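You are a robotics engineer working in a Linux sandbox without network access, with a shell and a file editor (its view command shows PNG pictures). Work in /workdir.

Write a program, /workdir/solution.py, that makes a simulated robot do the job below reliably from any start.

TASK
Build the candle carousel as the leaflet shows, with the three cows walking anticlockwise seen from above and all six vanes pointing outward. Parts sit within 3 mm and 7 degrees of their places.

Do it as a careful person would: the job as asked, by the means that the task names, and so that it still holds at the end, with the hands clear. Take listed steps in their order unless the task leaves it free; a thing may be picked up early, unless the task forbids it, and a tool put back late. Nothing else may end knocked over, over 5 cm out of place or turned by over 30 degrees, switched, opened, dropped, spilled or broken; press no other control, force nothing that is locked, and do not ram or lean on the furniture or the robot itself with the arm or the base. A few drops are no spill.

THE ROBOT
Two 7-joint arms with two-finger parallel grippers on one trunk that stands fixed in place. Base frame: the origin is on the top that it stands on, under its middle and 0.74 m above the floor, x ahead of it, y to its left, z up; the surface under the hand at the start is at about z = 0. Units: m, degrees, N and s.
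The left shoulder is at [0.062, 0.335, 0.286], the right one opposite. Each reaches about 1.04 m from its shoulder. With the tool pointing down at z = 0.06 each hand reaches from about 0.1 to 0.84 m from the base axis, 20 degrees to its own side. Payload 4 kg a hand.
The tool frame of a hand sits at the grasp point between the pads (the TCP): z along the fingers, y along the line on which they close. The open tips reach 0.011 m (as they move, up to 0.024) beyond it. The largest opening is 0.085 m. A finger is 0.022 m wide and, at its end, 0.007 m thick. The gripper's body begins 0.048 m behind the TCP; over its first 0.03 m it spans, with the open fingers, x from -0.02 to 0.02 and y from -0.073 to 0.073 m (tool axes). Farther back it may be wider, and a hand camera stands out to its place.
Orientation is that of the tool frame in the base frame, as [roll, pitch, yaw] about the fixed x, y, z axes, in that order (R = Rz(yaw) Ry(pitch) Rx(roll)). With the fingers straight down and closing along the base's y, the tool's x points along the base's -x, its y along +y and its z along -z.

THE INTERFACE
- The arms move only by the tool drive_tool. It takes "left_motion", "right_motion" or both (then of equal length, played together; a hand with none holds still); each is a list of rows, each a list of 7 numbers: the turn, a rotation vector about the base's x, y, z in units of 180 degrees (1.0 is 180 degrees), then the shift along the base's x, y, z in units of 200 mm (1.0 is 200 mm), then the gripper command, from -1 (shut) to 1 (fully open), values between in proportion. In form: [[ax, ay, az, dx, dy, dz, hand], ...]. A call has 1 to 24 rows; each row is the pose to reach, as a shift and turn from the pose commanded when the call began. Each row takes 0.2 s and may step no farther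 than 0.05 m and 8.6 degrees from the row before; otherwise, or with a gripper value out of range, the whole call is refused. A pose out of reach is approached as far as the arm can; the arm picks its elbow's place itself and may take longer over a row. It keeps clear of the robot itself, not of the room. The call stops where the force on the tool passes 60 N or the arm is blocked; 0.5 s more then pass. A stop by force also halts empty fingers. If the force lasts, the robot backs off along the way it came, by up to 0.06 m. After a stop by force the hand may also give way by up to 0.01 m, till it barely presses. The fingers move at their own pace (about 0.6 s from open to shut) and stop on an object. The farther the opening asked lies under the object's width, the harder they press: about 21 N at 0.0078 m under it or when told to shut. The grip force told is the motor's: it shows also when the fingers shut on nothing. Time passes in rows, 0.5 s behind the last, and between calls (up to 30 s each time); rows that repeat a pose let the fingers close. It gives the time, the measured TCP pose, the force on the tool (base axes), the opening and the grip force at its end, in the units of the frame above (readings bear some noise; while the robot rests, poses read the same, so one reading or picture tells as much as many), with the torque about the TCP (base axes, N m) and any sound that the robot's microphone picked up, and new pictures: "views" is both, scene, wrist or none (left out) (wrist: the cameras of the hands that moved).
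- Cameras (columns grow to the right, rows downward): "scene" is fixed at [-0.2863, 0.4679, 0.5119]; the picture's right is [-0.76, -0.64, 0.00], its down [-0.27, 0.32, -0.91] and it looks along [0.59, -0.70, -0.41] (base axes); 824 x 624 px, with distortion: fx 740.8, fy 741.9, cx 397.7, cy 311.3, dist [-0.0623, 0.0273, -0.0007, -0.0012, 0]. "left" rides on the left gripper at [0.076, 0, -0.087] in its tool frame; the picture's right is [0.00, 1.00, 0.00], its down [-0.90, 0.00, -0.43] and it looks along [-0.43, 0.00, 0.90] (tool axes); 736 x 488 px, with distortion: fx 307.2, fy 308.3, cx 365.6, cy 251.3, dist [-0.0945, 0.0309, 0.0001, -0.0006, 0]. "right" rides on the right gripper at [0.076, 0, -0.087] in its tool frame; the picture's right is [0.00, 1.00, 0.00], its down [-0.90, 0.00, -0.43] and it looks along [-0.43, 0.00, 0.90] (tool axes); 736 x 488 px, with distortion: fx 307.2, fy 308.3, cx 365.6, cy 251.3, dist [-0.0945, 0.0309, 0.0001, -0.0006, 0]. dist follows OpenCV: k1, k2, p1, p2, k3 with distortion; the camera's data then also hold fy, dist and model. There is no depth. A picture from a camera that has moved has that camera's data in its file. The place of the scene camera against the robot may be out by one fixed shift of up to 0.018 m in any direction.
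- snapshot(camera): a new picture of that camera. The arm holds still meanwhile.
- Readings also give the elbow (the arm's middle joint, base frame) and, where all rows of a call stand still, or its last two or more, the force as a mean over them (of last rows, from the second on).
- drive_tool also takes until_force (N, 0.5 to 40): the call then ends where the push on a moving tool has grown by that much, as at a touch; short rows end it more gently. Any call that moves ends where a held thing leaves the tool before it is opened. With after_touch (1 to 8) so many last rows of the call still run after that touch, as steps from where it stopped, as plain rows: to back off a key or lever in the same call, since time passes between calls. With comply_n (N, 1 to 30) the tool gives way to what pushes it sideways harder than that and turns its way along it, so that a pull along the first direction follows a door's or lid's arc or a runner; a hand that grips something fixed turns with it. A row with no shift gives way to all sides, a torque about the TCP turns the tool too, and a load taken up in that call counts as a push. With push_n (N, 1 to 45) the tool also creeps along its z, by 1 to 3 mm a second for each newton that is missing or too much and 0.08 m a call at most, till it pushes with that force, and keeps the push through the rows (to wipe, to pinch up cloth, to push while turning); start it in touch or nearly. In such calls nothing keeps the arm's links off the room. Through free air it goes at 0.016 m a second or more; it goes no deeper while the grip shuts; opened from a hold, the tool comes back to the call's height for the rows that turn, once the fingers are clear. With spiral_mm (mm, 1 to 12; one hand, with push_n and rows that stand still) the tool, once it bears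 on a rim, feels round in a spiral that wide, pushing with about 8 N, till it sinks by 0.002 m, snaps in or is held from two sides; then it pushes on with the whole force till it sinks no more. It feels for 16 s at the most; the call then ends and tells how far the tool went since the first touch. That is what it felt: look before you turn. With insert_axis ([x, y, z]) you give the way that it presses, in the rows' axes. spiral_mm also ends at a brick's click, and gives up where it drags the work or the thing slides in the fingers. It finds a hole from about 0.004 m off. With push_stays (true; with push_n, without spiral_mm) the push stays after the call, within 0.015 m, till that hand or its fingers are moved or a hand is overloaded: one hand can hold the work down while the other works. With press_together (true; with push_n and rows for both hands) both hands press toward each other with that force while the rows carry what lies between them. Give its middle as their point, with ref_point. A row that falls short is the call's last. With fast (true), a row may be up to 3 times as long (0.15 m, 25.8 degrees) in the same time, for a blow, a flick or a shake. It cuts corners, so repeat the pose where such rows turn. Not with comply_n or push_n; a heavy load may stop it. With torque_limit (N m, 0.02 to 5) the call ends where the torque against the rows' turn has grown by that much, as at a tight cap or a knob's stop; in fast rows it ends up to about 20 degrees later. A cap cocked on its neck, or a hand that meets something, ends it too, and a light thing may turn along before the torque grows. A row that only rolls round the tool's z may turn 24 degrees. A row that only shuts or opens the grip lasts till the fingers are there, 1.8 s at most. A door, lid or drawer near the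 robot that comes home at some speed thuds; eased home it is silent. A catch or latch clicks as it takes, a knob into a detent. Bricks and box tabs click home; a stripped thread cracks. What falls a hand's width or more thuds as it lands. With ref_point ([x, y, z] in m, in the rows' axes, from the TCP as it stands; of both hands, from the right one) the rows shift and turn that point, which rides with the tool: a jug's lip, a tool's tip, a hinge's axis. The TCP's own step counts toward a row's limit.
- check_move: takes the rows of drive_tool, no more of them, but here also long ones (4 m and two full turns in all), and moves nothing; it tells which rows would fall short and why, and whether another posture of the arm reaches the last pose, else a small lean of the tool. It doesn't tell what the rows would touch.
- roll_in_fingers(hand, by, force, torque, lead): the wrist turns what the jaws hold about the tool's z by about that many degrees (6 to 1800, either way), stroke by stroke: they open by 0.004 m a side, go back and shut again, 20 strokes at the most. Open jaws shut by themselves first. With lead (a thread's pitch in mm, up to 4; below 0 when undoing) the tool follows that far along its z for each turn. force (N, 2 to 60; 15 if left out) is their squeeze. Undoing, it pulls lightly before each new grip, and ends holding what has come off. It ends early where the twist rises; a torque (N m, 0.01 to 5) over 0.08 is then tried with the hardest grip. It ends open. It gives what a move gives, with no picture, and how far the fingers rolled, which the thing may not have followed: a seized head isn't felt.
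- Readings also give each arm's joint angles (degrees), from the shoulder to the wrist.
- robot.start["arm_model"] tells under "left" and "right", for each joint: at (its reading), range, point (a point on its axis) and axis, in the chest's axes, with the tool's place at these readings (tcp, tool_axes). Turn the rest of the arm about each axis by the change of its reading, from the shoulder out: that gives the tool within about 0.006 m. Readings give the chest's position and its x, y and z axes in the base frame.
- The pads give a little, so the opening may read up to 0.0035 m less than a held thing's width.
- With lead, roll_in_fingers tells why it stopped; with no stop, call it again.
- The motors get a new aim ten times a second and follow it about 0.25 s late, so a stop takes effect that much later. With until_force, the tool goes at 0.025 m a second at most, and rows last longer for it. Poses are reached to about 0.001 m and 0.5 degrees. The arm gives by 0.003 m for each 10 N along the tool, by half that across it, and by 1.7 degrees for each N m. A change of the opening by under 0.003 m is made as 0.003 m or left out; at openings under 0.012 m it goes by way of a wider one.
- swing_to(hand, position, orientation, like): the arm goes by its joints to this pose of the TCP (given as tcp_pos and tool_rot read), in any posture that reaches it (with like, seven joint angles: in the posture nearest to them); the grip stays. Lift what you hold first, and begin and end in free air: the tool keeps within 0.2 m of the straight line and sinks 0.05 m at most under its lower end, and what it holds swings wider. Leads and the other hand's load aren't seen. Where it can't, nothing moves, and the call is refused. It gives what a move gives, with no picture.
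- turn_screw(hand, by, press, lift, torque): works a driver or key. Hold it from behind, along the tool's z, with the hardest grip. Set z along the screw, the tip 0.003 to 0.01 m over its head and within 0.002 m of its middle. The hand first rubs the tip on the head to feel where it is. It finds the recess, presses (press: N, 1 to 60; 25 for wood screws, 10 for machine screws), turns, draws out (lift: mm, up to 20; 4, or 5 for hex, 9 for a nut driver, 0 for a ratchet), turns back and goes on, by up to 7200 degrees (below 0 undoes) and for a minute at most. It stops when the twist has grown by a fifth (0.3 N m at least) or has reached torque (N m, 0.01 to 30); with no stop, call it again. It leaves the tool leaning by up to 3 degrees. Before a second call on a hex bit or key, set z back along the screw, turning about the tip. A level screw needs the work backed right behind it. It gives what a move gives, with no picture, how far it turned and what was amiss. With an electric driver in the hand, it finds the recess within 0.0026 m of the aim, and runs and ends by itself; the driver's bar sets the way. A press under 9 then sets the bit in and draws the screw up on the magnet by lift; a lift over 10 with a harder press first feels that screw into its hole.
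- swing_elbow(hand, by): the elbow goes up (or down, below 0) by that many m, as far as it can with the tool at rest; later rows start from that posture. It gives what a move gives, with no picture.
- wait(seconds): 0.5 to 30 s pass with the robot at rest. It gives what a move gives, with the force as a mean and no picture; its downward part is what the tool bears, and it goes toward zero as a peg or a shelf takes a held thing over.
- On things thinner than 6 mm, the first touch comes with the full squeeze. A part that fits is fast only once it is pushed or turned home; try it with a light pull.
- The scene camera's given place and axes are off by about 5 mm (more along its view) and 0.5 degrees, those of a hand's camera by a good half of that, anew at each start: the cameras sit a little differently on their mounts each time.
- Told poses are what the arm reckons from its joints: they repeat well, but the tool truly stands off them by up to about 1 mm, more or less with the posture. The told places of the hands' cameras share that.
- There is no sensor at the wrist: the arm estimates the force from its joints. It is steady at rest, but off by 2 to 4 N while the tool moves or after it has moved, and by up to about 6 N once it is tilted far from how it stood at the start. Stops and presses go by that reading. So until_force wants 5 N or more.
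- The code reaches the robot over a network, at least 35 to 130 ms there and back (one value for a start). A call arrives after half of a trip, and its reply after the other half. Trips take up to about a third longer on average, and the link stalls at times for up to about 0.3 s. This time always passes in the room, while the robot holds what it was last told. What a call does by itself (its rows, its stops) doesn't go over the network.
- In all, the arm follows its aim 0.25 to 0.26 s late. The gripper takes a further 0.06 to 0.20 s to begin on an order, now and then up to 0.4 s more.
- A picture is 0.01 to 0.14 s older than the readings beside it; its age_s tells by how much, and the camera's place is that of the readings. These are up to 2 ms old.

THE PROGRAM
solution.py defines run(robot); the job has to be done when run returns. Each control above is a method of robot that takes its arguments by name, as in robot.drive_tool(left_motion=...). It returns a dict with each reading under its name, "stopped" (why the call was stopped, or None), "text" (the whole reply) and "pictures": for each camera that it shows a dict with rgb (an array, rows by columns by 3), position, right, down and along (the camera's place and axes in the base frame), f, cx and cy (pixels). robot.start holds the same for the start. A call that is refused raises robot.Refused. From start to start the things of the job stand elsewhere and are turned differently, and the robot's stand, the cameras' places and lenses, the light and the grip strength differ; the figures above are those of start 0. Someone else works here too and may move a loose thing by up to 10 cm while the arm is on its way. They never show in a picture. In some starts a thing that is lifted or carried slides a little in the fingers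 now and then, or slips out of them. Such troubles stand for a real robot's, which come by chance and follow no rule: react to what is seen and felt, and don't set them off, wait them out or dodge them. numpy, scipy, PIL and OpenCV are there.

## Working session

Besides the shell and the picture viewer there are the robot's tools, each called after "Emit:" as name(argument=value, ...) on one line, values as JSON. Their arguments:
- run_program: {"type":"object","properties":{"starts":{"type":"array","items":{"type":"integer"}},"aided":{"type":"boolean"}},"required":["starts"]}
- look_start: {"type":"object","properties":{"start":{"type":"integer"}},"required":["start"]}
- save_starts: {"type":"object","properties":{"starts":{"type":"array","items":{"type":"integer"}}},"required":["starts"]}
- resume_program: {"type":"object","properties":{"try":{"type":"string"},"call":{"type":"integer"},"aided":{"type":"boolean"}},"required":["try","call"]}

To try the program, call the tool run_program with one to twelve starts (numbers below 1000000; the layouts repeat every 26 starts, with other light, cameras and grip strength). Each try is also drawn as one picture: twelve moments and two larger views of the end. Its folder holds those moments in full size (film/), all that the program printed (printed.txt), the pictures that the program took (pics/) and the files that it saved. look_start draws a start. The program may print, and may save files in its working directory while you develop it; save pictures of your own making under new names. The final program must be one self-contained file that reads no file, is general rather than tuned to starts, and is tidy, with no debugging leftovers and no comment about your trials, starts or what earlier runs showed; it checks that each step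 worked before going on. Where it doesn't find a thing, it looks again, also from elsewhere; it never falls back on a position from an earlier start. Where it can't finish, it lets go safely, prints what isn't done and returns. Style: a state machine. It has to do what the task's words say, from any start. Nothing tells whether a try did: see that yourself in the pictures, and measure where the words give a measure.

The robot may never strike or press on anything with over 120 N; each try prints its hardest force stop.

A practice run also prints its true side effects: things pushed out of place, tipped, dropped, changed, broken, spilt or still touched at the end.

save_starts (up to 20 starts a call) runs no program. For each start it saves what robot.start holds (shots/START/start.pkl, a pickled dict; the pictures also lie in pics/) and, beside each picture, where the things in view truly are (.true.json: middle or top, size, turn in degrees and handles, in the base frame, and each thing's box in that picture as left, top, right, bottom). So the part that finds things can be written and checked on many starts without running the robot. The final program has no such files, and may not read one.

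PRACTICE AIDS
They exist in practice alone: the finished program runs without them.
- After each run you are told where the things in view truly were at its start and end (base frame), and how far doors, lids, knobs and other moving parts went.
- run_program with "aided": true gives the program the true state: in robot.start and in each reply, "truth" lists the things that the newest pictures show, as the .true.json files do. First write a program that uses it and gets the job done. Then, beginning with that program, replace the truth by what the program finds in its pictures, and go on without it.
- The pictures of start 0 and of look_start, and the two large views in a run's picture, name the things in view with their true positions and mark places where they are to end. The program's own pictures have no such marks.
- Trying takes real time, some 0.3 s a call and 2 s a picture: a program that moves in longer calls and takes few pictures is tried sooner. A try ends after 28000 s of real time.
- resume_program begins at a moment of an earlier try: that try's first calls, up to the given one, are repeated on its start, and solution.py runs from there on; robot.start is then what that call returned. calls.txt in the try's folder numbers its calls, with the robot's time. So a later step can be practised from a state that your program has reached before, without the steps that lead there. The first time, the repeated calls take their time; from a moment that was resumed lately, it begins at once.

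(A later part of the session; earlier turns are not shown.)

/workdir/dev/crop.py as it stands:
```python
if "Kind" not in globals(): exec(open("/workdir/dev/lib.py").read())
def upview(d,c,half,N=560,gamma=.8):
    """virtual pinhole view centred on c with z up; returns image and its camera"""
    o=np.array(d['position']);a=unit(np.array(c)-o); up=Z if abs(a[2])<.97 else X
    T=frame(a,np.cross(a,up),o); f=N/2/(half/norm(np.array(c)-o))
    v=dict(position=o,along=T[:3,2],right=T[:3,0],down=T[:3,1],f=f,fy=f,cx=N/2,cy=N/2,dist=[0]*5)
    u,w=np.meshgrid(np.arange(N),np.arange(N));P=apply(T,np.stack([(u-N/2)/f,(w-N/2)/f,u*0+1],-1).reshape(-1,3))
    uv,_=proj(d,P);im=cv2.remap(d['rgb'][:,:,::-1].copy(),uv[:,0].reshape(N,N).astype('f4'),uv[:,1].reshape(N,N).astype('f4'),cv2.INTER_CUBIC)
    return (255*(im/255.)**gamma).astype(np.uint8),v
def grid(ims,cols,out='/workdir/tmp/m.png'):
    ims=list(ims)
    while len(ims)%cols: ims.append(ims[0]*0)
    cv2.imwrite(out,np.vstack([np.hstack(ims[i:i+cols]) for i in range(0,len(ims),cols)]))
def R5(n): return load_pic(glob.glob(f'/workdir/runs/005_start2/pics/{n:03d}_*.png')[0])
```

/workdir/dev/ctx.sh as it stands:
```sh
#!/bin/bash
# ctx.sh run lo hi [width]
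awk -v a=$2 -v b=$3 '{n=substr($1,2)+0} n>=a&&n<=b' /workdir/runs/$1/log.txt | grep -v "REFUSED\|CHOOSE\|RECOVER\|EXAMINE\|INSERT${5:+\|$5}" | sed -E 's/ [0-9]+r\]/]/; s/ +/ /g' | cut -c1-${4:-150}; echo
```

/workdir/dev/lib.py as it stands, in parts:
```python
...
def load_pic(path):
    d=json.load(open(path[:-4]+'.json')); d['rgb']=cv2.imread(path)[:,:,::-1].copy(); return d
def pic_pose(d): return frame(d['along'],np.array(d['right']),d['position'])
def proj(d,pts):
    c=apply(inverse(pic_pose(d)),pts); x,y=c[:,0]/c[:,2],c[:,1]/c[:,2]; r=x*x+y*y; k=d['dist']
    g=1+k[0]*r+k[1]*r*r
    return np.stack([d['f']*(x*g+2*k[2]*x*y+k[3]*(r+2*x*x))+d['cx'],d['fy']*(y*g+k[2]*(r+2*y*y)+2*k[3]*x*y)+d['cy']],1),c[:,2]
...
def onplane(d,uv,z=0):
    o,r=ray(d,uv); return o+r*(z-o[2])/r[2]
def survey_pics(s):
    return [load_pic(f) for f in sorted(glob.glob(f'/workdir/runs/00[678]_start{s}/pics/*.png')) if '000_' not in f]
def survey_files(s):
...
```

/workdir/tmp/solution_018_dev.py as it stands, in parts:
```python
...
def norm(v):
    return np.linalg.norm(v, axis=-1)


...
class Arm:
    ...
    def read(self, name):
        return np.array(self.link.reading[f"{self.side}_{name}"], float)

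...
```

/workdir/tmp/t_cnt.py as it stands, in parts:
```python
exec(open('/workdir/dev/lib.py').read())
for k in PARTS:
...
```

View /workdir/runs/018_start66/film.png

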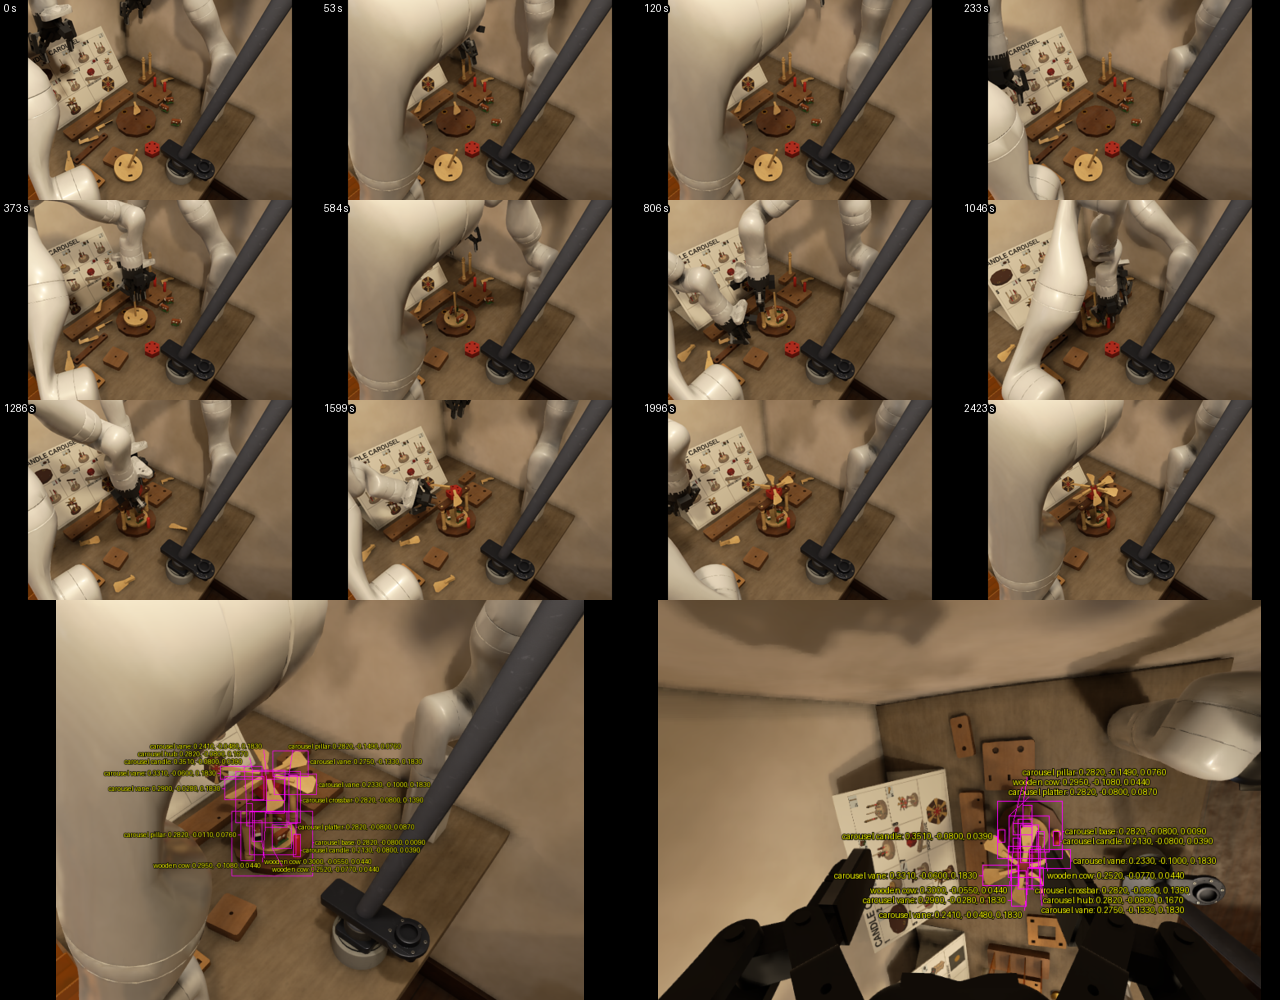

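```bash
cd /workdir && cat > dev/ends.py <<'EOF'
# montage: the finished carousel in the last wrist picture that sees it best, per start
import sys;exec(open('/workdir/dev/lib.py').read())
tiles=[]
for d in sorted(glob.glob(f'/workdir/runs/{sys.argv[1]}_start*'),key=lambda d:int(d.split('start')[1])):
    fs=sorted(glob.glob(d+'/pics/*.png'),key=lambda f:int(os.path.basename(f).split('_')[0]))[-15:]
    best=None
    for f in fs:
        p=load_pic(f);im=p['rgb'].astype(int);red=((im[...,0]>1.9*im[...,1])&(im[...,0]>90)).astype('u1')
        c=np.array([.28,-.11,.18]);uv,z=proj(p,c[None]);
        n,lab,st,cen=cv2.connectedComponentsWithStats(cv2.dilate(red,np.ones((9,9),'u1')))
        for k in range(1,n):
            u,v=cen[k];q=onplane(p,(u,v),.18)
            if norm((q-c)[:2])<.1:
                s=-norm(np.array([u-368,(v-200)*1.5]))+st[k,4]/20
                if best is None or s>best[0]: best=(s,p,int(u),int(v),norm(q-np.array(p['position'])))
    _,p,u,v,dist=best;h=int(307*.125/dist);im=cv2.copyMakeBorder(p['rgb'],h,h,h,h,0)[v:v+2*h,u:u+2*h]
    im=cv2.resize((255*(im/255)**.75).astype('u1'),(330,330),interpolation=cv2.INTER_CUBIC);cv2.putText(im,d.split('start')[1],(5,22),0,.7,(0,255,255),2);tiles.append(im)
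tiles+=[tiles[0]*0]*(-len(tiles)%4)
cv2.imwrite('/workdir/tmp/ends.png',np.vstack([np.hstack(tiles[i:i+4]) for i in range(0,len(tiles),4)])[:,:,::-1])
EOF
ls runs/018_start54/pics | tail -4; python3 dev/ends.py 018; dev/ctx.sh 018_start66 780 945 170; dev/ctx.sh 018_start72 690 830 170
```

```text
992_left.json
992_left.png
998_left.json
998_left.png
[787 1283s] measure 2 hub (0.4 -0.9 0.2 / 0.1 -0.1 0.1) s0.94/c0.79 parent (-0.2 -0.0 0.7 / -0.7 -0.4 -0.0) s0.84 | off (1.9 -1.2 31.1 / 0.4 0.9 0.2)
[790 1284s] measure 2 hub (0.1 -0.2 0.7 / 0.1 -0.0 -0.0) s0.93/c0.80 parent (-0.1 0.2 0.6 / -0.3 -0.2 -0.0) s0.85 | off (0.9 -0.9 20.3 / 0.1 0.6 0.2)
[793 1286s] fine 2 hub (-0.2 0.0 -0.6 / 0.1 0.0 0.0) s0.92/c0.00 parent (0.2 0.0 -0.1 / -0.1 -0.1 -0.0) s0.85 | off (0.3 0.4 15.8 / 0.1 -0.1 -0.2)
[796 1288s] fine 2 hub (0.0 0.1 0.1 / -0.0 -0.0 0.0) s0.92/c0.00 parent (0.1 0.0 -0.1 / 0.0 -0.0 -0.0) s0.85 | off (0.2 0.4 15.4 / 0.1 -0.1 -0.1)
[799 1290s] fine 2 hub (-0.0 0.0 -0.1 / 0.0 0.0 0.0) s0.92/c0.00 parent (-0.1 -0.0 -0.1 / -0.1 -0.1 -0.0) s0.85 | off (0.4 0.1 15.4 / 0.2 0.0 -0.1)
[805 1295s] ENTER hub 0 [0. 0. 0.] rim (0.5 0.3 16.2 / 0.2 -0.1 -0.1)
[807 1295s] measure 2 hub (0.1 0.2 0.2 / -0.0 0.1 0.0) s0.92/c0.78 parent (0.1 0.0 -0.1 / -0.1 -0.0 -0.0) s0.85 | off (0.7 -0.0 16.4 / 0.3 -0.0 -0.1)
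[810 1297s] fine 2 hub (0.0 0.2 -0.2 / 0.0 -0.0 -0.0) s0.92/c0.00 parent (0.1 -0.1 -0.0 / 0.2 0.1 -0.0) s0.85 | off (-0.2 0.2 15.6 / -0.3 -0.2 -0.1)
[815 1302s] ENTER hub 0 [0. 0. 0.] rim (-0.0 0.0 15.3 / -0.3 -0.2 -0.1)
[817 1302s] measure 2 hub (0.0 -0.4 -0.2 / -0.0 -0.0 0.0) s0.92/c0.81 parent (-0.0 0.0 -0.1 / -0.2 -0.0 -0.0) s0.85 | off (-0.1 -0.2 15.1 / -0.2 -0.1 -0.1)
[820 1303s] fine 2 hub (0.2 0.0 0.6 / 0.0 0.0 0.0) s0.93/c0.00 parent (-0.2 -0.1 0.0 / -0.0 -0.1 -0.0) s0.85 | off (1.0 0.1 16.3 / -0.2 -0.1 -0.1)
[826 1309s] ENTER hub 0 [0.52 0.47 0. ] rim (0.9 -0.0 16.8 / -0.2 -0.1 -0.1)
[828 1309s] measure 2 hub (-0.3 0.1 -0.3 / 0.0 0.0 -0.0) s0.92/c0.80 parent (-0.0 -0.0 0.1 / -0.0 0.0 -0.0) s0.85 | off (1.1 0.0 16.5 / -0.2 -0.2 -0.1)
[831 1311s] fine 2 hub (0.1 0.1 0.0 / 0.0 -0.0 -0.0) s0.92/c0.00 parent (0.2 0.1 -0.0 / 0.0 -0.0 -0.0) s0.85 | off (-1.2 -0.3 16.1 / 0.3 0.0 0.4)
[834 1312s] fine 2 hub (-0.2 0.0 -0.1 / -0.0 -0.0 0.0) s0.92/c0.00 parent (0.1 0.0 0.0 / 0.0 0.0 -0.0) s0.84 | off (-0.6 -0.2 16.0 / 0.1 0.4 -0.1)
[839 1317s] ENTER hub 0 [-0.52 -0.47 0. ] rim (-0.7 -0.4 15.9 / 0.1 0.4 -0.1)
[841 1317s] measure 2 hub (-0.1 -0.0 0.1 / -0.0 0.0 0.0) s0.93/c0.80 parent (0.0 -0.0 0.1 / 0.1 0.0 -0.0) s0.85 | off (-0.9 -0.1 15.9 / 0.1 0.3 -0.1)
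[844 1319s] fine 2 hub (-0.0 0.0 0.1 / -0.0 0.0 0.0) s0.90/c0.00 parent (0.0 -0.0 -0.1 / -0.1 -0.0 -0.0) s0.85 | off (-0.3 0.5 15.7 / -0.2 -0.2 0.4)
[850 1324s] ENTER hub 0 [-0.47 0.52 0. ] rim (-0.0 0.5 15.6 / -0.2 -0.2 0.4)
[852 1324s] measure 2 hub (0.1 0.0 -0.2 / 0.1 -0.1 -0.0) s0.93/c0.79 parent (0.1 -0.1 -0.2 / -0.1 -0.0 -0.0) s0.85 | off (-0.0 0.2 15.6 / -0.2 -0.2 0.4)
[855 1326s] fine 2 hub (0.1 -0.1 0.2 / -0.1 0.0 -0.0) s0.92/c0.00 parent (-0.1 0.0 0.1 / -0.2 -0.1 -0.0) s0.86 | off (0.7 -0.8 16.5 / 0.5 0.1 -0.1)
[858 1328s] fine 2 hub (0.1 -0.1 0.1 / 0.1 -0.0 0.0) s0.92/c0.00 parent (-0.1 0.1 0.1 / -0.1 -0.0 0.0) s0.86 | off (1.0 -1.2 16.1 / -0.0 0.0 -0.1)
[861 1329s] fine 2 hub (0.0 -0.0 -0.0 / -0.0 -0.0 -0.0) s0.92/c0.00 parent (-0.1 -0.0 0.0 / 0.1 -0.0 -0.0) s0.86 | off (0.6 -1.1 16.0 / -0.1 0.0 -0.1)
[864 1331s] fine 2 hub (-0.1 -0.0 -0.1 / 0.0 0.0 0.1) s0.92/c0.00 parent (0.0 0.0 0.0 / 0.1 0.0 -0.0) s0.86 | off (0.5 -1.0 16.0 / -0.1 -0.1 -0.1)
[869 1336s] ENTER hub 0 [ 0.47 -0.52 0. ] rim (0.1 -1.0 15.9 / -0.1 -0.1 -0.1)
[871 1336s] measure 2 hub (0.0 -0.1 0.1 / -0.0 -0.1 -0.0) s0.93/c0.79 parent (0.2 0.1 0.1 / -0.0 -0.0 -0.0) s0.85 | off (-0.0 -1.1 15.9 / -0.2 0.0 -0.1)
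[874 1338s] fine 2 hub (-0.2 0.1 -0.1 / -0.1 0.2 -0.1) s0.90/c0.00 parent (-0.0 -0.0 -0.1 / 0.1 0.0 -0.0) s0.85 | off (0.8 2.2 16.1 / 0.3 0.0 -0.1)
[877 1339s] fine 2 hub (-0.2 -0.3 -0.1 / 0.0 -0.1 0.0) s0.91/c0.00 parent (0.1 0.2 -0.1 / -0.1 -0.1 -0.0) s0.85 | off (1.4 0.3 15.8 / -0.2 0.0 0.4)
[880 1341s] fine 2 hub (0.1 0.4 0.2 / 0.1 0.0 0.0) s0.91/c0.00 parent (0.0 -0.2 -0.0 / 0.2 0.1 -0.0) s0.85 | off (0.5 0.6 16.2 / -0.3 -0.2 -0.0)
[883 1343s] fine 2 hub (-0.0 -0.0 0.0 / 0.0 -0.1 -0.0) s0.91/c0.00 parent (0.0 -0.0 -0.0 / -0.1 -0.0 -0.0) s0.85 | off (0.7 0.5 16.1 / -0.3 -0.2 -0.1)
[886 1344s] fine 2 hub (0.0 0.0 0.1 / -0.0 0.0 0.0) s0.91/c0.00 parent (0.0 -0.0 0.0 / 0.0 -0.0 -0.0) s0.85 | off (0.8 0.6 16.1 / -0.2 -0.1 -0.1)
[891 1349s] ENTER hub 0 [0.27 1.27 0. ] rim (1.5 1.2 16.3 / 0.2 -0.0 -0.1)
[893 1349s] measure 2 hub (0.2 -0.2 -0.5 / -0.1 0.0 -0.0) s0.92/c0.76 parent (-0.1 -0.0 -0.1 / -0.0 0.0 -0.0) s0.85 | off (1.3 1.0 15.8 / 0.3 0.1 -0.2)
[896 1351s] fine 2 hub (0.2 0.2 0.2 / 0.1 -0.0 -0.0) s0.92/c0.00 parent (-0.1 -0.0 -0.0 / 0.3 0.1 -0.0) s0.84 | off (-2.0 -0.6 16.2 / -0.5 -0.3 -0.1)
[899 1352s] fine 2 hub (-0.2 -0.2 0.1 / 0.0 -0.0 -0.0) s0.93/c0.00 parent (0.1 0.1 0.0 / -0.2 -0.0 -0.0) s0.85 | off (-0.2 -1.5 16.3 / 0.1 0.5 0.4)
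[902 1354s] fine 2 hub (0.3 0.1 -0.1 / 0.0 0.0 0.0) s0.92/c0.00 parent (-0.1 -0.1 0.1 / 0.1 -0.0 -0.0) s0.85 | off (-0.4 -1.4 16.0 / 0.2 0.0 -0.1)
[907 1359s] ENTER hub 0 [-0.27 -1.27 0. ] rim (-0.6 -1.8 15.2 / 0.1 -0.1 -0.1)
[909 1359s] measure 2 hub (-0.1 -0.1 0.2 / -0.0 0.0 -0.0) s0.92/c0.81 parent (-0.0 -0.1 0.1 / 0.0 -0.0 -0.0) s0.85 | off (-0.6 -1.4 15.4 / 0.1 -0.1 -0.1)
[912 1360s] fine 2 hub (0.1 0.1 -0.1 / 0.0 -0.0 -0.0) s0.91/c0.00 parent (-0.1 0.1 0.0 / -0.1 -0.0 -0.0) s0.84 | off (-0.8 0.4 17.0 / 0.2 0.1 -0.1)
[918 1366s] ENTER hub 0 [-1.27 0.27 0. ] rim (-0.6 0.5 16.4 / 0.2 -0.0 -0.1)
[920 1366s] measure 2 hub (0.1 -0.1 0.1 / -0.1 0.0 0.1) s0.92/c0.78 parent (-0.0 0.0 0.0 / 0.1 0.0 -0.0) s0.84 | off (-1.0 0.6 16.4 / 0.2 -0.0 -0.0)
[923 1368s] fine 2 hub (-0.1 -0.2 -0.1 / 0.0 -0.0 -0.1) s0.93/c0.00 parent (0.1 0.2 -0.0 / -0.1 -0.0 -0.0) s0.85 | off (1.4 -0.8 15.7 / -0.4 0.4 -0.0)
[928 1372s] ENTER hub 0 [ 1.27 -0.27 0. ] rim (1.0 -1.1 15.9 / -0.4 0.4 -0.0)
[928 1372s] TROUBLE the hub does not go in
[931 1375s] measure 1 hub (0.6 -0.3 -0.5 / -0.0 -0.0 0.1) s0.90/c0.71
[931 1375s] CARRY seat 9 cost 0.24 w54 o68 z[-0.01 -0.25 -0.97] x[-0. -0.97 0.25] tip[-0.1 1.42 14.49]
[940 1395s] measure 2 hub (-0.5 0.5 0.6 / -0.1 -0.0 -0.0) s0.95/c0.81 parent (-0.1 0.1 -0.3 / 1.1 0.9 0.0) s0.89 | off (-2.8 1.5 33.1 / -0.7 -1.4 -0.0)
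[943 1397s] measure 2 hub (-0.0 -0.3 -0.7 / 0.2 0.0 -0.1) s0.95/c0.81 parent (-0.1 -0.1 -0.0 / 0.0 0.0 -0.0) s0.92 | off (0.0 0.4 19.7 / -0.0 -0.3 0.0)

[690 1126s] fine 2 hub (0.4 0.1 -0.2 / 0.0 -0.1 -0.0) s0.92/c0.00 parent (-0.0 0.1 0.0 / 0.1 -0.0 0.0) s0.84 | off (-0.0 0.4 16.0 / -0.5 0.0 0.1)
[695 1131s] ENTER hub 0 [0. 0. 0.] rim (-0.0 0.4 16.0 / -0.5 0.1 0.1)
[697 1131s] measure 2 hub (-0.1 -0.2 0.2 / -0.1 -0.0 0.0) s0.92/c0.76 parent (0.0 0.1 0.0 / 0.1 -0.2 0.0) s0.84 | off (0.4 0.7 16.2 / -0.8 0.1 0.1)
[700 1133s] fine 2 hub (-0.2 0.0 -0.5 / 0.0 0.0 -0.0) s0.92/c0.00 parent (0.0 0.0 -0.0 / 0.3 -0.3 0.0) s0.85 | off (-0.0 1.6 15.8 / -0.1 0.1 -0.3)
[703 1134s] fine 2 hub (-0.1 -0.3 0.2 / -0.1 -0.0 -0.0) s0.92/c0.00 parent (0.0 -0.2 -0.1 / -0.1 0.1 0.0) s0.83 | off (-1.0 0.5 15.8 / -0.0 0.1 0.2)
[706 1136s] fine 2 hub (0.0 -0.0 0.1 / 0.0 0.0 0.0) s0.93/c0.00 parent (0.0 -0.0 0.0 / 0.0 -0.0 0.0) s0.84 | off (-1.0 0.6 16.1 / -0.0 0.1 0.2)
[709 1138s] fine 2 hub (0.4 0.3 0.2 / 0.0 -0.0 0.1) s0.91/c0.00 parent (0.1 0.2 -0.0 / -0.5 0.6 -0.0) s0.84 | off (-0.7 -0.6 16.8 / 0.7 -0.1 0.1)
[712 1139s] fine 2 hub (-0.0 -0.3 -0.1 / 0.0 0.0 0.0) s0.91/c0.00 parent (-0.0 -0.0 0.0 / 0.3 -0.2 0.0) s0.84 | off (-0.4 1.4 15.4 / -0.4 -0.0 -0.3)
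[717 1144s] ENTER hub 0 [0.52 0.47 0. ] rim (-0.3 1.1 15.6 / -0.3 -0.0 -0.2)
[719 1144s] measure 2 hub (0.1 0.1 0.1 / 0.0 0.0 -0.1) s0.93/c0.75 parent (0.0 -0.1 0.1 / -0.1 0.1 0.0) s0.83 | off (-0.3 0.9 15.6 / -0.1 0.0 -0.3)
[722 1146s] fine 2 hub (-0.5 0.0 -0.3 / 0.0 0.0 0.1) s0.93/c0.00 parent (-0.1 0.0 -0.0 / 0.3 -0.4 0.0) s0.84 | off (0.7 1.0 16.2 / -0.7 0.2 0.2)
[725 1148s] fine 2 hub (0.1 -0.4 -0.0 / -0.1 0.0 -0.1) s0.92/c0.00 parent (0.1 -0.1 -0.1 / -0.0 0.0 -0.0) s0.83 | off (0.3 -0.7 15.8 / 0.4 -0.3 0.2)
[730 1153s] ENTER hub 0 [-0.52 -0.47 0. ] rim (0.7 -1.2 15.4 / 0.4 -0.3 0.2)
[732 1153s] measure 2 hub (0.1 0.2 0.3 / -0.0 -0.0 -0.0) s0.93/c0.77 parent (-0.0 -0.0 -0.1 / -0.1 0.2 -0.0) s0.84 | off (0.2 -1.4 15.8 / 0.5 -0.4 0.2)
[735 1154s] fine 2 hub (0.2 0.1 -0.1 / 0.0 -0.0 0.0) s0.93/c0.00 parent (0.0 0.1 -0.0 / -0.1 0.1 0.0) s0.83 | off (-0.7 -0.4 16.2 / 0.1 -0.0 -0.2)
[740 1159s] ENTER hub 0 [-0.47 0.52 0. ] rim (-0.2 -0.9 15.6 / 0.1 -0.0 -0.2)
[742 1159s] measure 2 hub (-0.2 0.5 0.0 / 0.1 -0.0 0.0) s0.93/c0.77 parent (-0.2 0.3 0.1 / 0.1 -0.1 0.0) s0.84 | off (-0.4 -0.4 15.5 / -0.1 0.1 -0.2)
[745 1161s] fine 2 hub (0.3 -0.4 0.0 / -0.0 0.1 0.1) s0.92/c0.00 parent (0.0 -0.0 -0.1 / 0.1 -0.0 0.0) s0.85 | off (0.4 0.4 16.2 / -0.2 0.1 -0.1)
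[750 1166s] ENTER hub 0 [ 0.47 -0.52 0. ] rim (0.3 0.7 16.7 / -0.2 0.1 -0.1)
[752 1166s] measure 2 hub (-0.1 0.3 -0.2 / 0.0 -0.0 -0.0) s0.92/c0.73 parent (-0.0 -0.0 -0.2 / -0.1 0.1 0.0) s0.84 | off (-0.1 0.5 16.6 / -0.0 0.1 -0.2)
[755 1168s] fine 2 hub (-0.1 -0.3 0.2 / -0.1 0.1 -0.0) s0.92/c0.00 parent (0.1 -0.1 0.0 / -0.1 0.1 0.0) s0.84 | off (-1.0 0.7 16.2 / -0.0 0.0 0.3)
[758 1169s] fine 2 hub (0.1 0.0 0.2 / -0.0 -0.1 -0.1) s0.91/c0.00 parent (0.0 0.1 0.0 / -0.2 0.2 0.0) s0.84 | off (-1.1 0.0 16.4 / 0.2 -0.1 -0.3)
[761 1171s] fine 2 hub (0.0 0.0 -0.1 / 0.0 -0.0 0.1) s0.93/c0.00 parent (0.1 -0.0 0.0 / -0.1 0.0 -0.0) s0.84 | off (-1.2 -0.1 16.2 / 0.4 -0.1 -0.2)
[764 1173s] fine 2 hub (-0.1 0.1 0.1 / 0.0 0.0 0.0) s0.91/c0.00 parent (0.0 0.1 0.0 / 0.0 0.0 0.0) s0.84 | off (-1.3 -0.1 16.1 / 0.3 -0.1 -0.2)
[769 1178s] ENTER hub 0 [0.27 1.27 0. ] rim (-1.2 -0.0 15.4 / 0.4 -0.1 -0.2)
[771 1178s] measure 2 hub (-0.2 -0.2 0.2 / -0.1 0.0 -0.1) s0.92/c0.76 parent (-0.1 -0.2 0.2 / 0.0 -0.0 0.0) s0.84 | off (-1.1 0.0 15.4 / 0.3 -0.2 -0.2)
[774 1179s] fine 2 hub (-0.1 0.1 -0.2 / 0.0 0.1 -0.0) s0.93/c0.00 parent (-0.1 -0.0 0.0 / 0.2 -0.2 0.0) s0.84 | off (1.2 0.3 16.5 / -0.4 0.3 0.2)
[777 1181s] fine 2 hub (0.0 -0.2 0.1 / 0.0 -0.0 0.0) s0.92/c0.00 parent (0.1 -0.0 -0.1 / -0.1 0.1 -0.0) s0.83 | off (2.0 -0.4 16.4 / 0.0 -0.2 0.2)
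[780 1183s] fine 2 hub (0.2 0.4 0.0 / 0.0 -0.1 -0.0) s0.93/c0.00 parent (-0.0 0.2 -0.0 / -0.2 0.2 0.0) s0.84 | off (1.3 -0.2 16.2 / 0.4 -0.2 0.1)
[783 1186s] ENTER hub 0 [-0.27 -1.27 0. ] rim (1.5 -0.4 16.4 / 0.5 -0.1 0.1)
[785 1186s] measure 2 hub (-0.0 0.1 -0.1 / -0.1 0.0 0.0) s0.92/c0.78 parent (0.1 0.1 -0.1 / 0.2 -0.2 0.0) s0.84 | off (1.6 0.3 16.3 / 0.1 -0.1 0.1)
[788 1188s] fine 2 hub (-0.1 -0.2 -0.2 / 0.2 0.1 0.0) s0.92/c0.00 parent (0.0 -0.2 -0.0 / 0.2 -0.1 0.0) s0.84 | off (-0.1 -0.8 15.9 / -0.5 0.3 0.2)
[791 1189s] fine 2 hub (-0.1 -0.1 0.1 / -0.0 -0.0 -0.0) s0.93/c0.00 parent (-0.1 -0.1 -0.0 / 0.0 -0.1 0.0) s0.84 | off (-0.4 -1.1 16.1 / -0.3 -0.0 0.1)
[795 1193s] ENTER hub 0 [-1.27 0.27 0. ] rim (-0.6 -0.8 16.2 / -0.2 0.1 0.1)
[797 1193s] measure 2 hub (0.0 -0.0 0.1 / -0.1 -0.0 -0.0) s0.93/c0.77 parent (-0.1 0.0 0.2 / -0.2 0.2 0.0) s0.83 | off (-0.8 -1.6 16.1 / 0.0 -0.1 0.1)
[800 1195s] fine 2 hub (-0.2 0.0 0.1 / 0.0 -0.0 0.1) s0.92/c0.00 parent (-0.1 -0.0 -0.1 / 0.1 -0.1 0.0) s0.84 | off (1.2 1.8 15.3 / -0.1 -0.0 -0.3)
[803 1197s] fine 2 hub (0.4 0.0 -0.1 / 0.0 -0.0 -0.1) s0.92/c0.00 parent (0.1 0.0 -0.1 / -0.3 0.3 0.0) s0.83 | off (0.0 0.2 16.4 / 0.4 -0.2 -0.3)
[806 1198s] fine 2 hub (-0.3 -0.3 -0.3 / 0.0 0.0 0.1) s0.91/c0.00 parent (-0.1 -0.0 0.0 / 0.1 -0.2 0.0) s0.84 | off (0.5 2.2 15.7 / -0.3 0.4 0.2)
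[809 1200s] fine 2 hub (-0.1 0.0 0.1 / 0.0 0.0 -0.0) s0.92/c0.00 parent (-0.0 -0.1 -0.1 / -0.0 0.1 0.0) s0.84 | off (0.4 1.8 15.8 / -0.2 0.2 0.2)
[813 1204s] ENTER hub 0 [ 1.27 -0.27 0. ] rim (0.6 1.6 15.7 / -0.1 0.3 0.2)
[813 1204s] TROUBLE the hub does not go in
[816 1207s] measure 1 hub (0.1 0.1 -0.4 / -0.1 0.1 -0.0) s0.87/c0.69
[816 1207s] CARRY seat 9 cost 0.25 w54 o68 z[-0.21 -0.13 -0.97] x[-0.84 -0.48 0.25] tip[ 1.43 0.02 14.31]
[824 1228s] measure 2 hub (0.4 0.1 0.2 / -0.3 -0.4 -0.0) s0.92/c0.76 parent (-0.2 0.2 0.4 / 0.0 1.0 -0.0) s0.82 | off (-2.1 -0.7 31.8 / 0.6 -1.0 0.1)
[827 1230s] measure 2 hub (0.1 0.1 0.1 / 0.2 -0.0 -0.0) s0.90/c0.76 parent (0.2 0.1 -0.1 / -0.3 -0.1 -0.0) s0.85 | off (0.4 -0.5 20.4 / 0.4 0.5 0.1)
[830 1232s] fine 2 hub (-0.4 -0.1 0.2 / -0.1 0.1 0.1) s0.91/c0.00 parent (-0.2 -0.4 -0.1 / -1.2 0.2 0.0) s0.91 | off (0.8 -2.5 15.4 / 0.9 0.4 0.1)
```

View /workdir/tmp/ends.png

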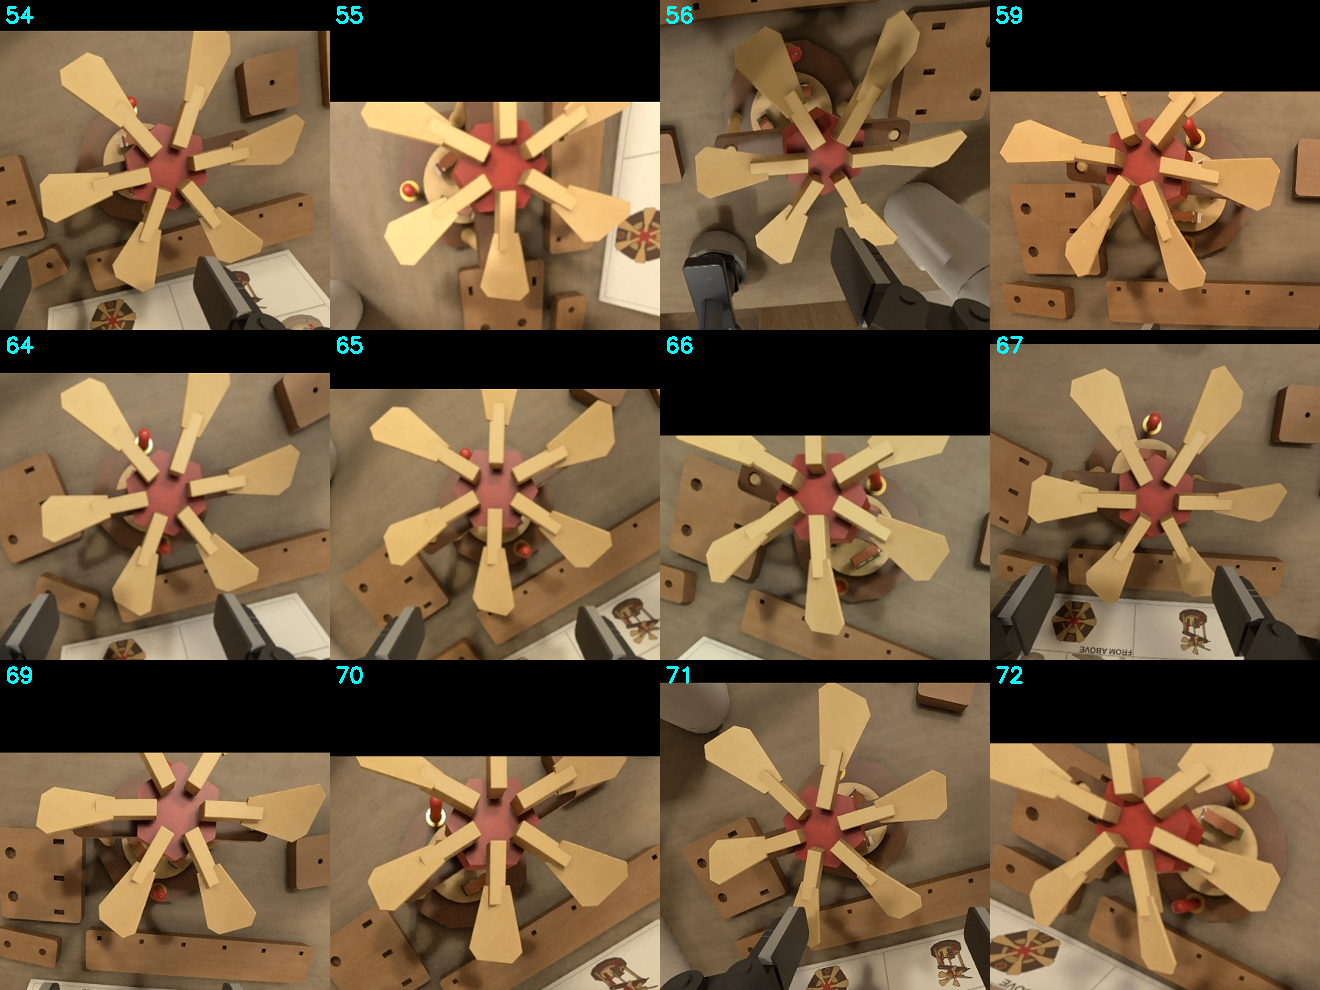

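```bash
cd /workdir && cat tmp/t_v.py; cat dev/draw.py; dev/ctx.sh 018_start66 940 975 170;  dev/ctx.sh 018_start72 824 860 170
```

```text
exec(open('/workdir/dev/replay.py').read())
ims=[]
for s,n,c,half in eval(sys.argv[1]):
    b,(v,)=at_snap(s if isinstance(s,str) else f'017_start{s}',n,1);c=np.array(c)*MM if c else b.holder.part.middle
    im=overlay(v,[(t.shape,t.place) for t in b.scene.things if norm(t.middle-c)<.2 and t.kind is not LEAFLET],c,half,520);cv2.putText(im,f'{s} {n}',(5,18),0,.6,(0,255,255),2);ims.append(im)
grid(ims,min(3,len(ims)))
exec(open('/workdir/dev/crop.py').read())
_L={}
def mkview(d,side=None,width=.085,lens=None):
    if lens is None:
        k=(round(d['f'],3),round(d['cx'],3),side); lens=_L.setdefault(k,None) or Lens(d); _L[k]=lens
    tool=pic_pose(d)@inverse(CAMERA)
    return View(lens,d,finger_solids(width).grown(.003).at(tool))
def overlay(v,things,c,half,N=480,gamma=.75,edges=True,img=None):
    """crop round c with the visible edge points of things [(shape,pose)]"""
    (u,),(z,)=v.project(np.array([c])); r=half*v.lens.focal/max(z,.03); k=N/2/r
    M=np.array([[k,0,N/2-k*u[0]],[0,k,N/2-k*u[1]]]); im=cv2.warpAffine((v.rgb if img is None else img)[:,:,::-1],M,(N,N),flags=cv2.INTER_CUBIC)
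    im=(255*(im/255.)**gamma).astype(np.uint8)
    for i,(s,T) in enumerate(things if edges else []):
        e=Edges(v,s,T,things[:i]+things[i+1:],2,1.5); t,w=e.match(np.zeros(len(e.points)),.6)
        for p,ww in zip(e.pixels,w):
            q=np.rint(8*(M[:,:2]@p+M[:,2])).astype(int); cv2.circle(im,tuple(q.tolist()),8,(0,255,0) if ww>.5 else (255,80,255),-1,cv2.LINE_AA,3)
    return im
def calls(run):
    f=open(f'/workdir/runs/{run}/calls.pkl','rb');o=[]
    while True:
        try:o.append(pickle.load(f))
        except EOFError:return o
def snap(run,n):
    """view, things, data of a saved snapshot"""
    d=pickle.load(open(f'/workdir/runs/{run}/snap{n:04d}.pkl','rb'));st=d['state'];i=int(d['side']=='right')
    class R: start=dict(load_start(0),**d['reading'])
    b=Builder(R);K={k.name:k for k in list(globals().values()) if isinstance(k,Kind)}
    b.scene.things=[Thing(K[n],T) for n,T in st['things']];h=b.hands[i];h.lens.offset,h.lens.table_tone=st['lens'][i],st['tones'][i]
    b.link.call=lambda *a,**k:{'pictures':{d['side']:d['picture']}}
    return h.look(),b.scene.things,d
def snaps(run): return [int(f[-8:-4]) for f in sorted(glob.glob(f'/workdir/runs/{run}/snap*.pkl'))]
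def show(run,ns,half=.06,N=480,cols=4,centre=None,edges=True,later=True):
    ims=[];al=snaps(run)
    for n in ns:
        v,th,d=snap(run,n);held=[h['part'] for h in d['state']['hands'] if h['part'] is not None]
        tool=v.told@inverse(CAMERA);c=centre if centre is not None else th[held[0]].middle if held else min((t.middle for t in th if t.kind in PARTS),key=lambda m:norm(m-apply(tool,.06*Z)))
        img=v.rgb.copy();m=v.range<v.project(c)[1]+.005;img[m]=(img[m]*.75+[0,0,50]).astype('u1')
        im=overlay(v,[(t.shape,t.place) for t in th if norm(t.middle-c)<.13 and t.kind is not LEAFLET],c,half,N,edges=edges,img=img);cv2.putText(im,f"{n} {d['side']}",(5,18),0,.6,(0,255,255),2);ims.append(im)
    grid(ims,min(cols,len(ims)))
[940 1395s] measure 2 hub (-0.5 0.5 0.6 / -0.1 -0.0 -0.0) s0.95/c0.81 parent (-0.1 0.1 -0.3 / 1.1 0.9 0.0) s0.89 | off (-2.8 1.5 33.1 / -0.7 -1.4 -0.0)
[943 1397s] measure 2 hub (-0.0 -0.3 -0.7 / 0.2 0.0 -0.1) s0.95/c0.81 parent (-0.1 -0.1 -0.0 / 0.0 0.0 -0.0) s0.92 | off (0.0 0.4 19.7 / -0.0 -0.3 0.0)
[946 1399s] fine 2 hub (0.3 0.2 0.4 / -0.1 0.0 0.0) s0.95/c0.00 parent (-0.1 0.1 0.0 / -0.1 0.1 -0.0) s0.92 | off (0.2 -0.3 16.2 / -0.0 0.2 0.0)
[962 1412s] ENTER hub 0 [0. 0. 0.] IN (-0.3 -0.5 0.4 / 0.0 0.0 -0.0)
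[962 1412s] RELEASE 
[966 1415s] measure 2 hub (-0.3 0.1 -0.1 / 0.1 0.3 0.0) s0.95/c0.86 parent (0.2 0.0 -0.2 / 0.1 -0.1 -0.0) s0.91 | off (0.0 -0.1 0.5 / 0.1 -0.1 -0.0)
[966 1415s] PICK right vane at [448.89 -24.06 30.14] up[-0. -0.01 1. ] cost 1.19 w10 o24 z[ 0. 0. -1.] x[1. 0. 0.] tip[6.25 0. 5.75]
[972 1431s] sight vane (-0.5 -0.9 -0.3 / -1.4 0.9 0.1) s0.85/c0.98 s0.76/c0.93 s0.75/c0.94

[824 1228s] measure 2 hub (0.4 0.1 0.2 / -0.3 -0.4 -0.0) s0.92/c0.76 parent (-0.2 0.2 0.4 / 0.0 1.0 -0.0) s0.82 | off (-2.1 -0.7 31.8 / 0.6 -1.0 0.1)
[827 1230s] measure 2 hub (0.1 0.1 0.1 / 0.2 -0.0 -0.0) s0.90/c0.76 parent (0.2 0.1 -0.1 / -0.3 -0.1 -0.0) s0.85 | off (0.4 -0.5 20.4 / 0.4 0.5 0.1)
[830 1232s] fine 2 hub (-0.4 -0.1 0.2 / -0.1 0.1 0.1) s0.91/c0.00 parent (-0.2 -0.4 -0.1 / -1.2 0.2 0.0) s0.91 | off (0.8 -2.5 15.4 / 0.9 0.4 0.1)
[833 1233s] fine 2 hub (0.6 -0.2 -0.1 / -0.0 -0.1 -0.1) s0.93/c0.00 parent (0.3 0.2 -0.1 / -0.1 -0.0 -0.0) s0.92 | off (0.4 -0.3 16.7 / 0.2 -0.3 -0.4)
[836 1235s] fine 2 hub (-0.4 -0.2 -0.1 / 0.0 0.1 0.1) s0.92/c0.00 parent (-0.1 -0.2 -0.1 / 0.0 -0.1 0.0) s0.90 | off (0.5 -0.1 16.2 / -0.0 0.1 0.0)
[851 1248s] ENTER hub 0 [0. 0. 0.] IN (0.7 -0.2 0.3 / -0.1 0.2 -0.0)
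[851 1248s] RELEASE 
[855 1251s] measure 2 hub (-0.0 0.1 -0.1 / 0.2 -0.1 0.1) s0.95/c0.86 parent (-0.1 -0.3 -0.2 / 0.1 0.1 -0.0) s0.90 | off (0.2 0.3 0.5 / -0.0 0.2 0.1)
[855 1251s] PICK right vane at [395.18 -20.95 19.7 ] up[ 0.15 -0.39 0.91] cost 1.31 w10 o24 z[-0.26 0. -0.97] x[-0.97 0. 0.26] tip[6.12 0. 5.77]
```

```bash
cd /workdir && export OPENBLAS_NUM_THREADS=1; python3 tmp/t_v.py "[('018_start66',816,(282,-80,150),.04),('018_start66',817,(282,-80,150),.04),('018_start66',946,(282,-80,150),.04),('018_start72',718,(289,-81,150),.04),('018_start72',719,(289,-81,150),.04),('018_start72',836,(289,-81,150),.04)]"
```

```text
(no output)
```

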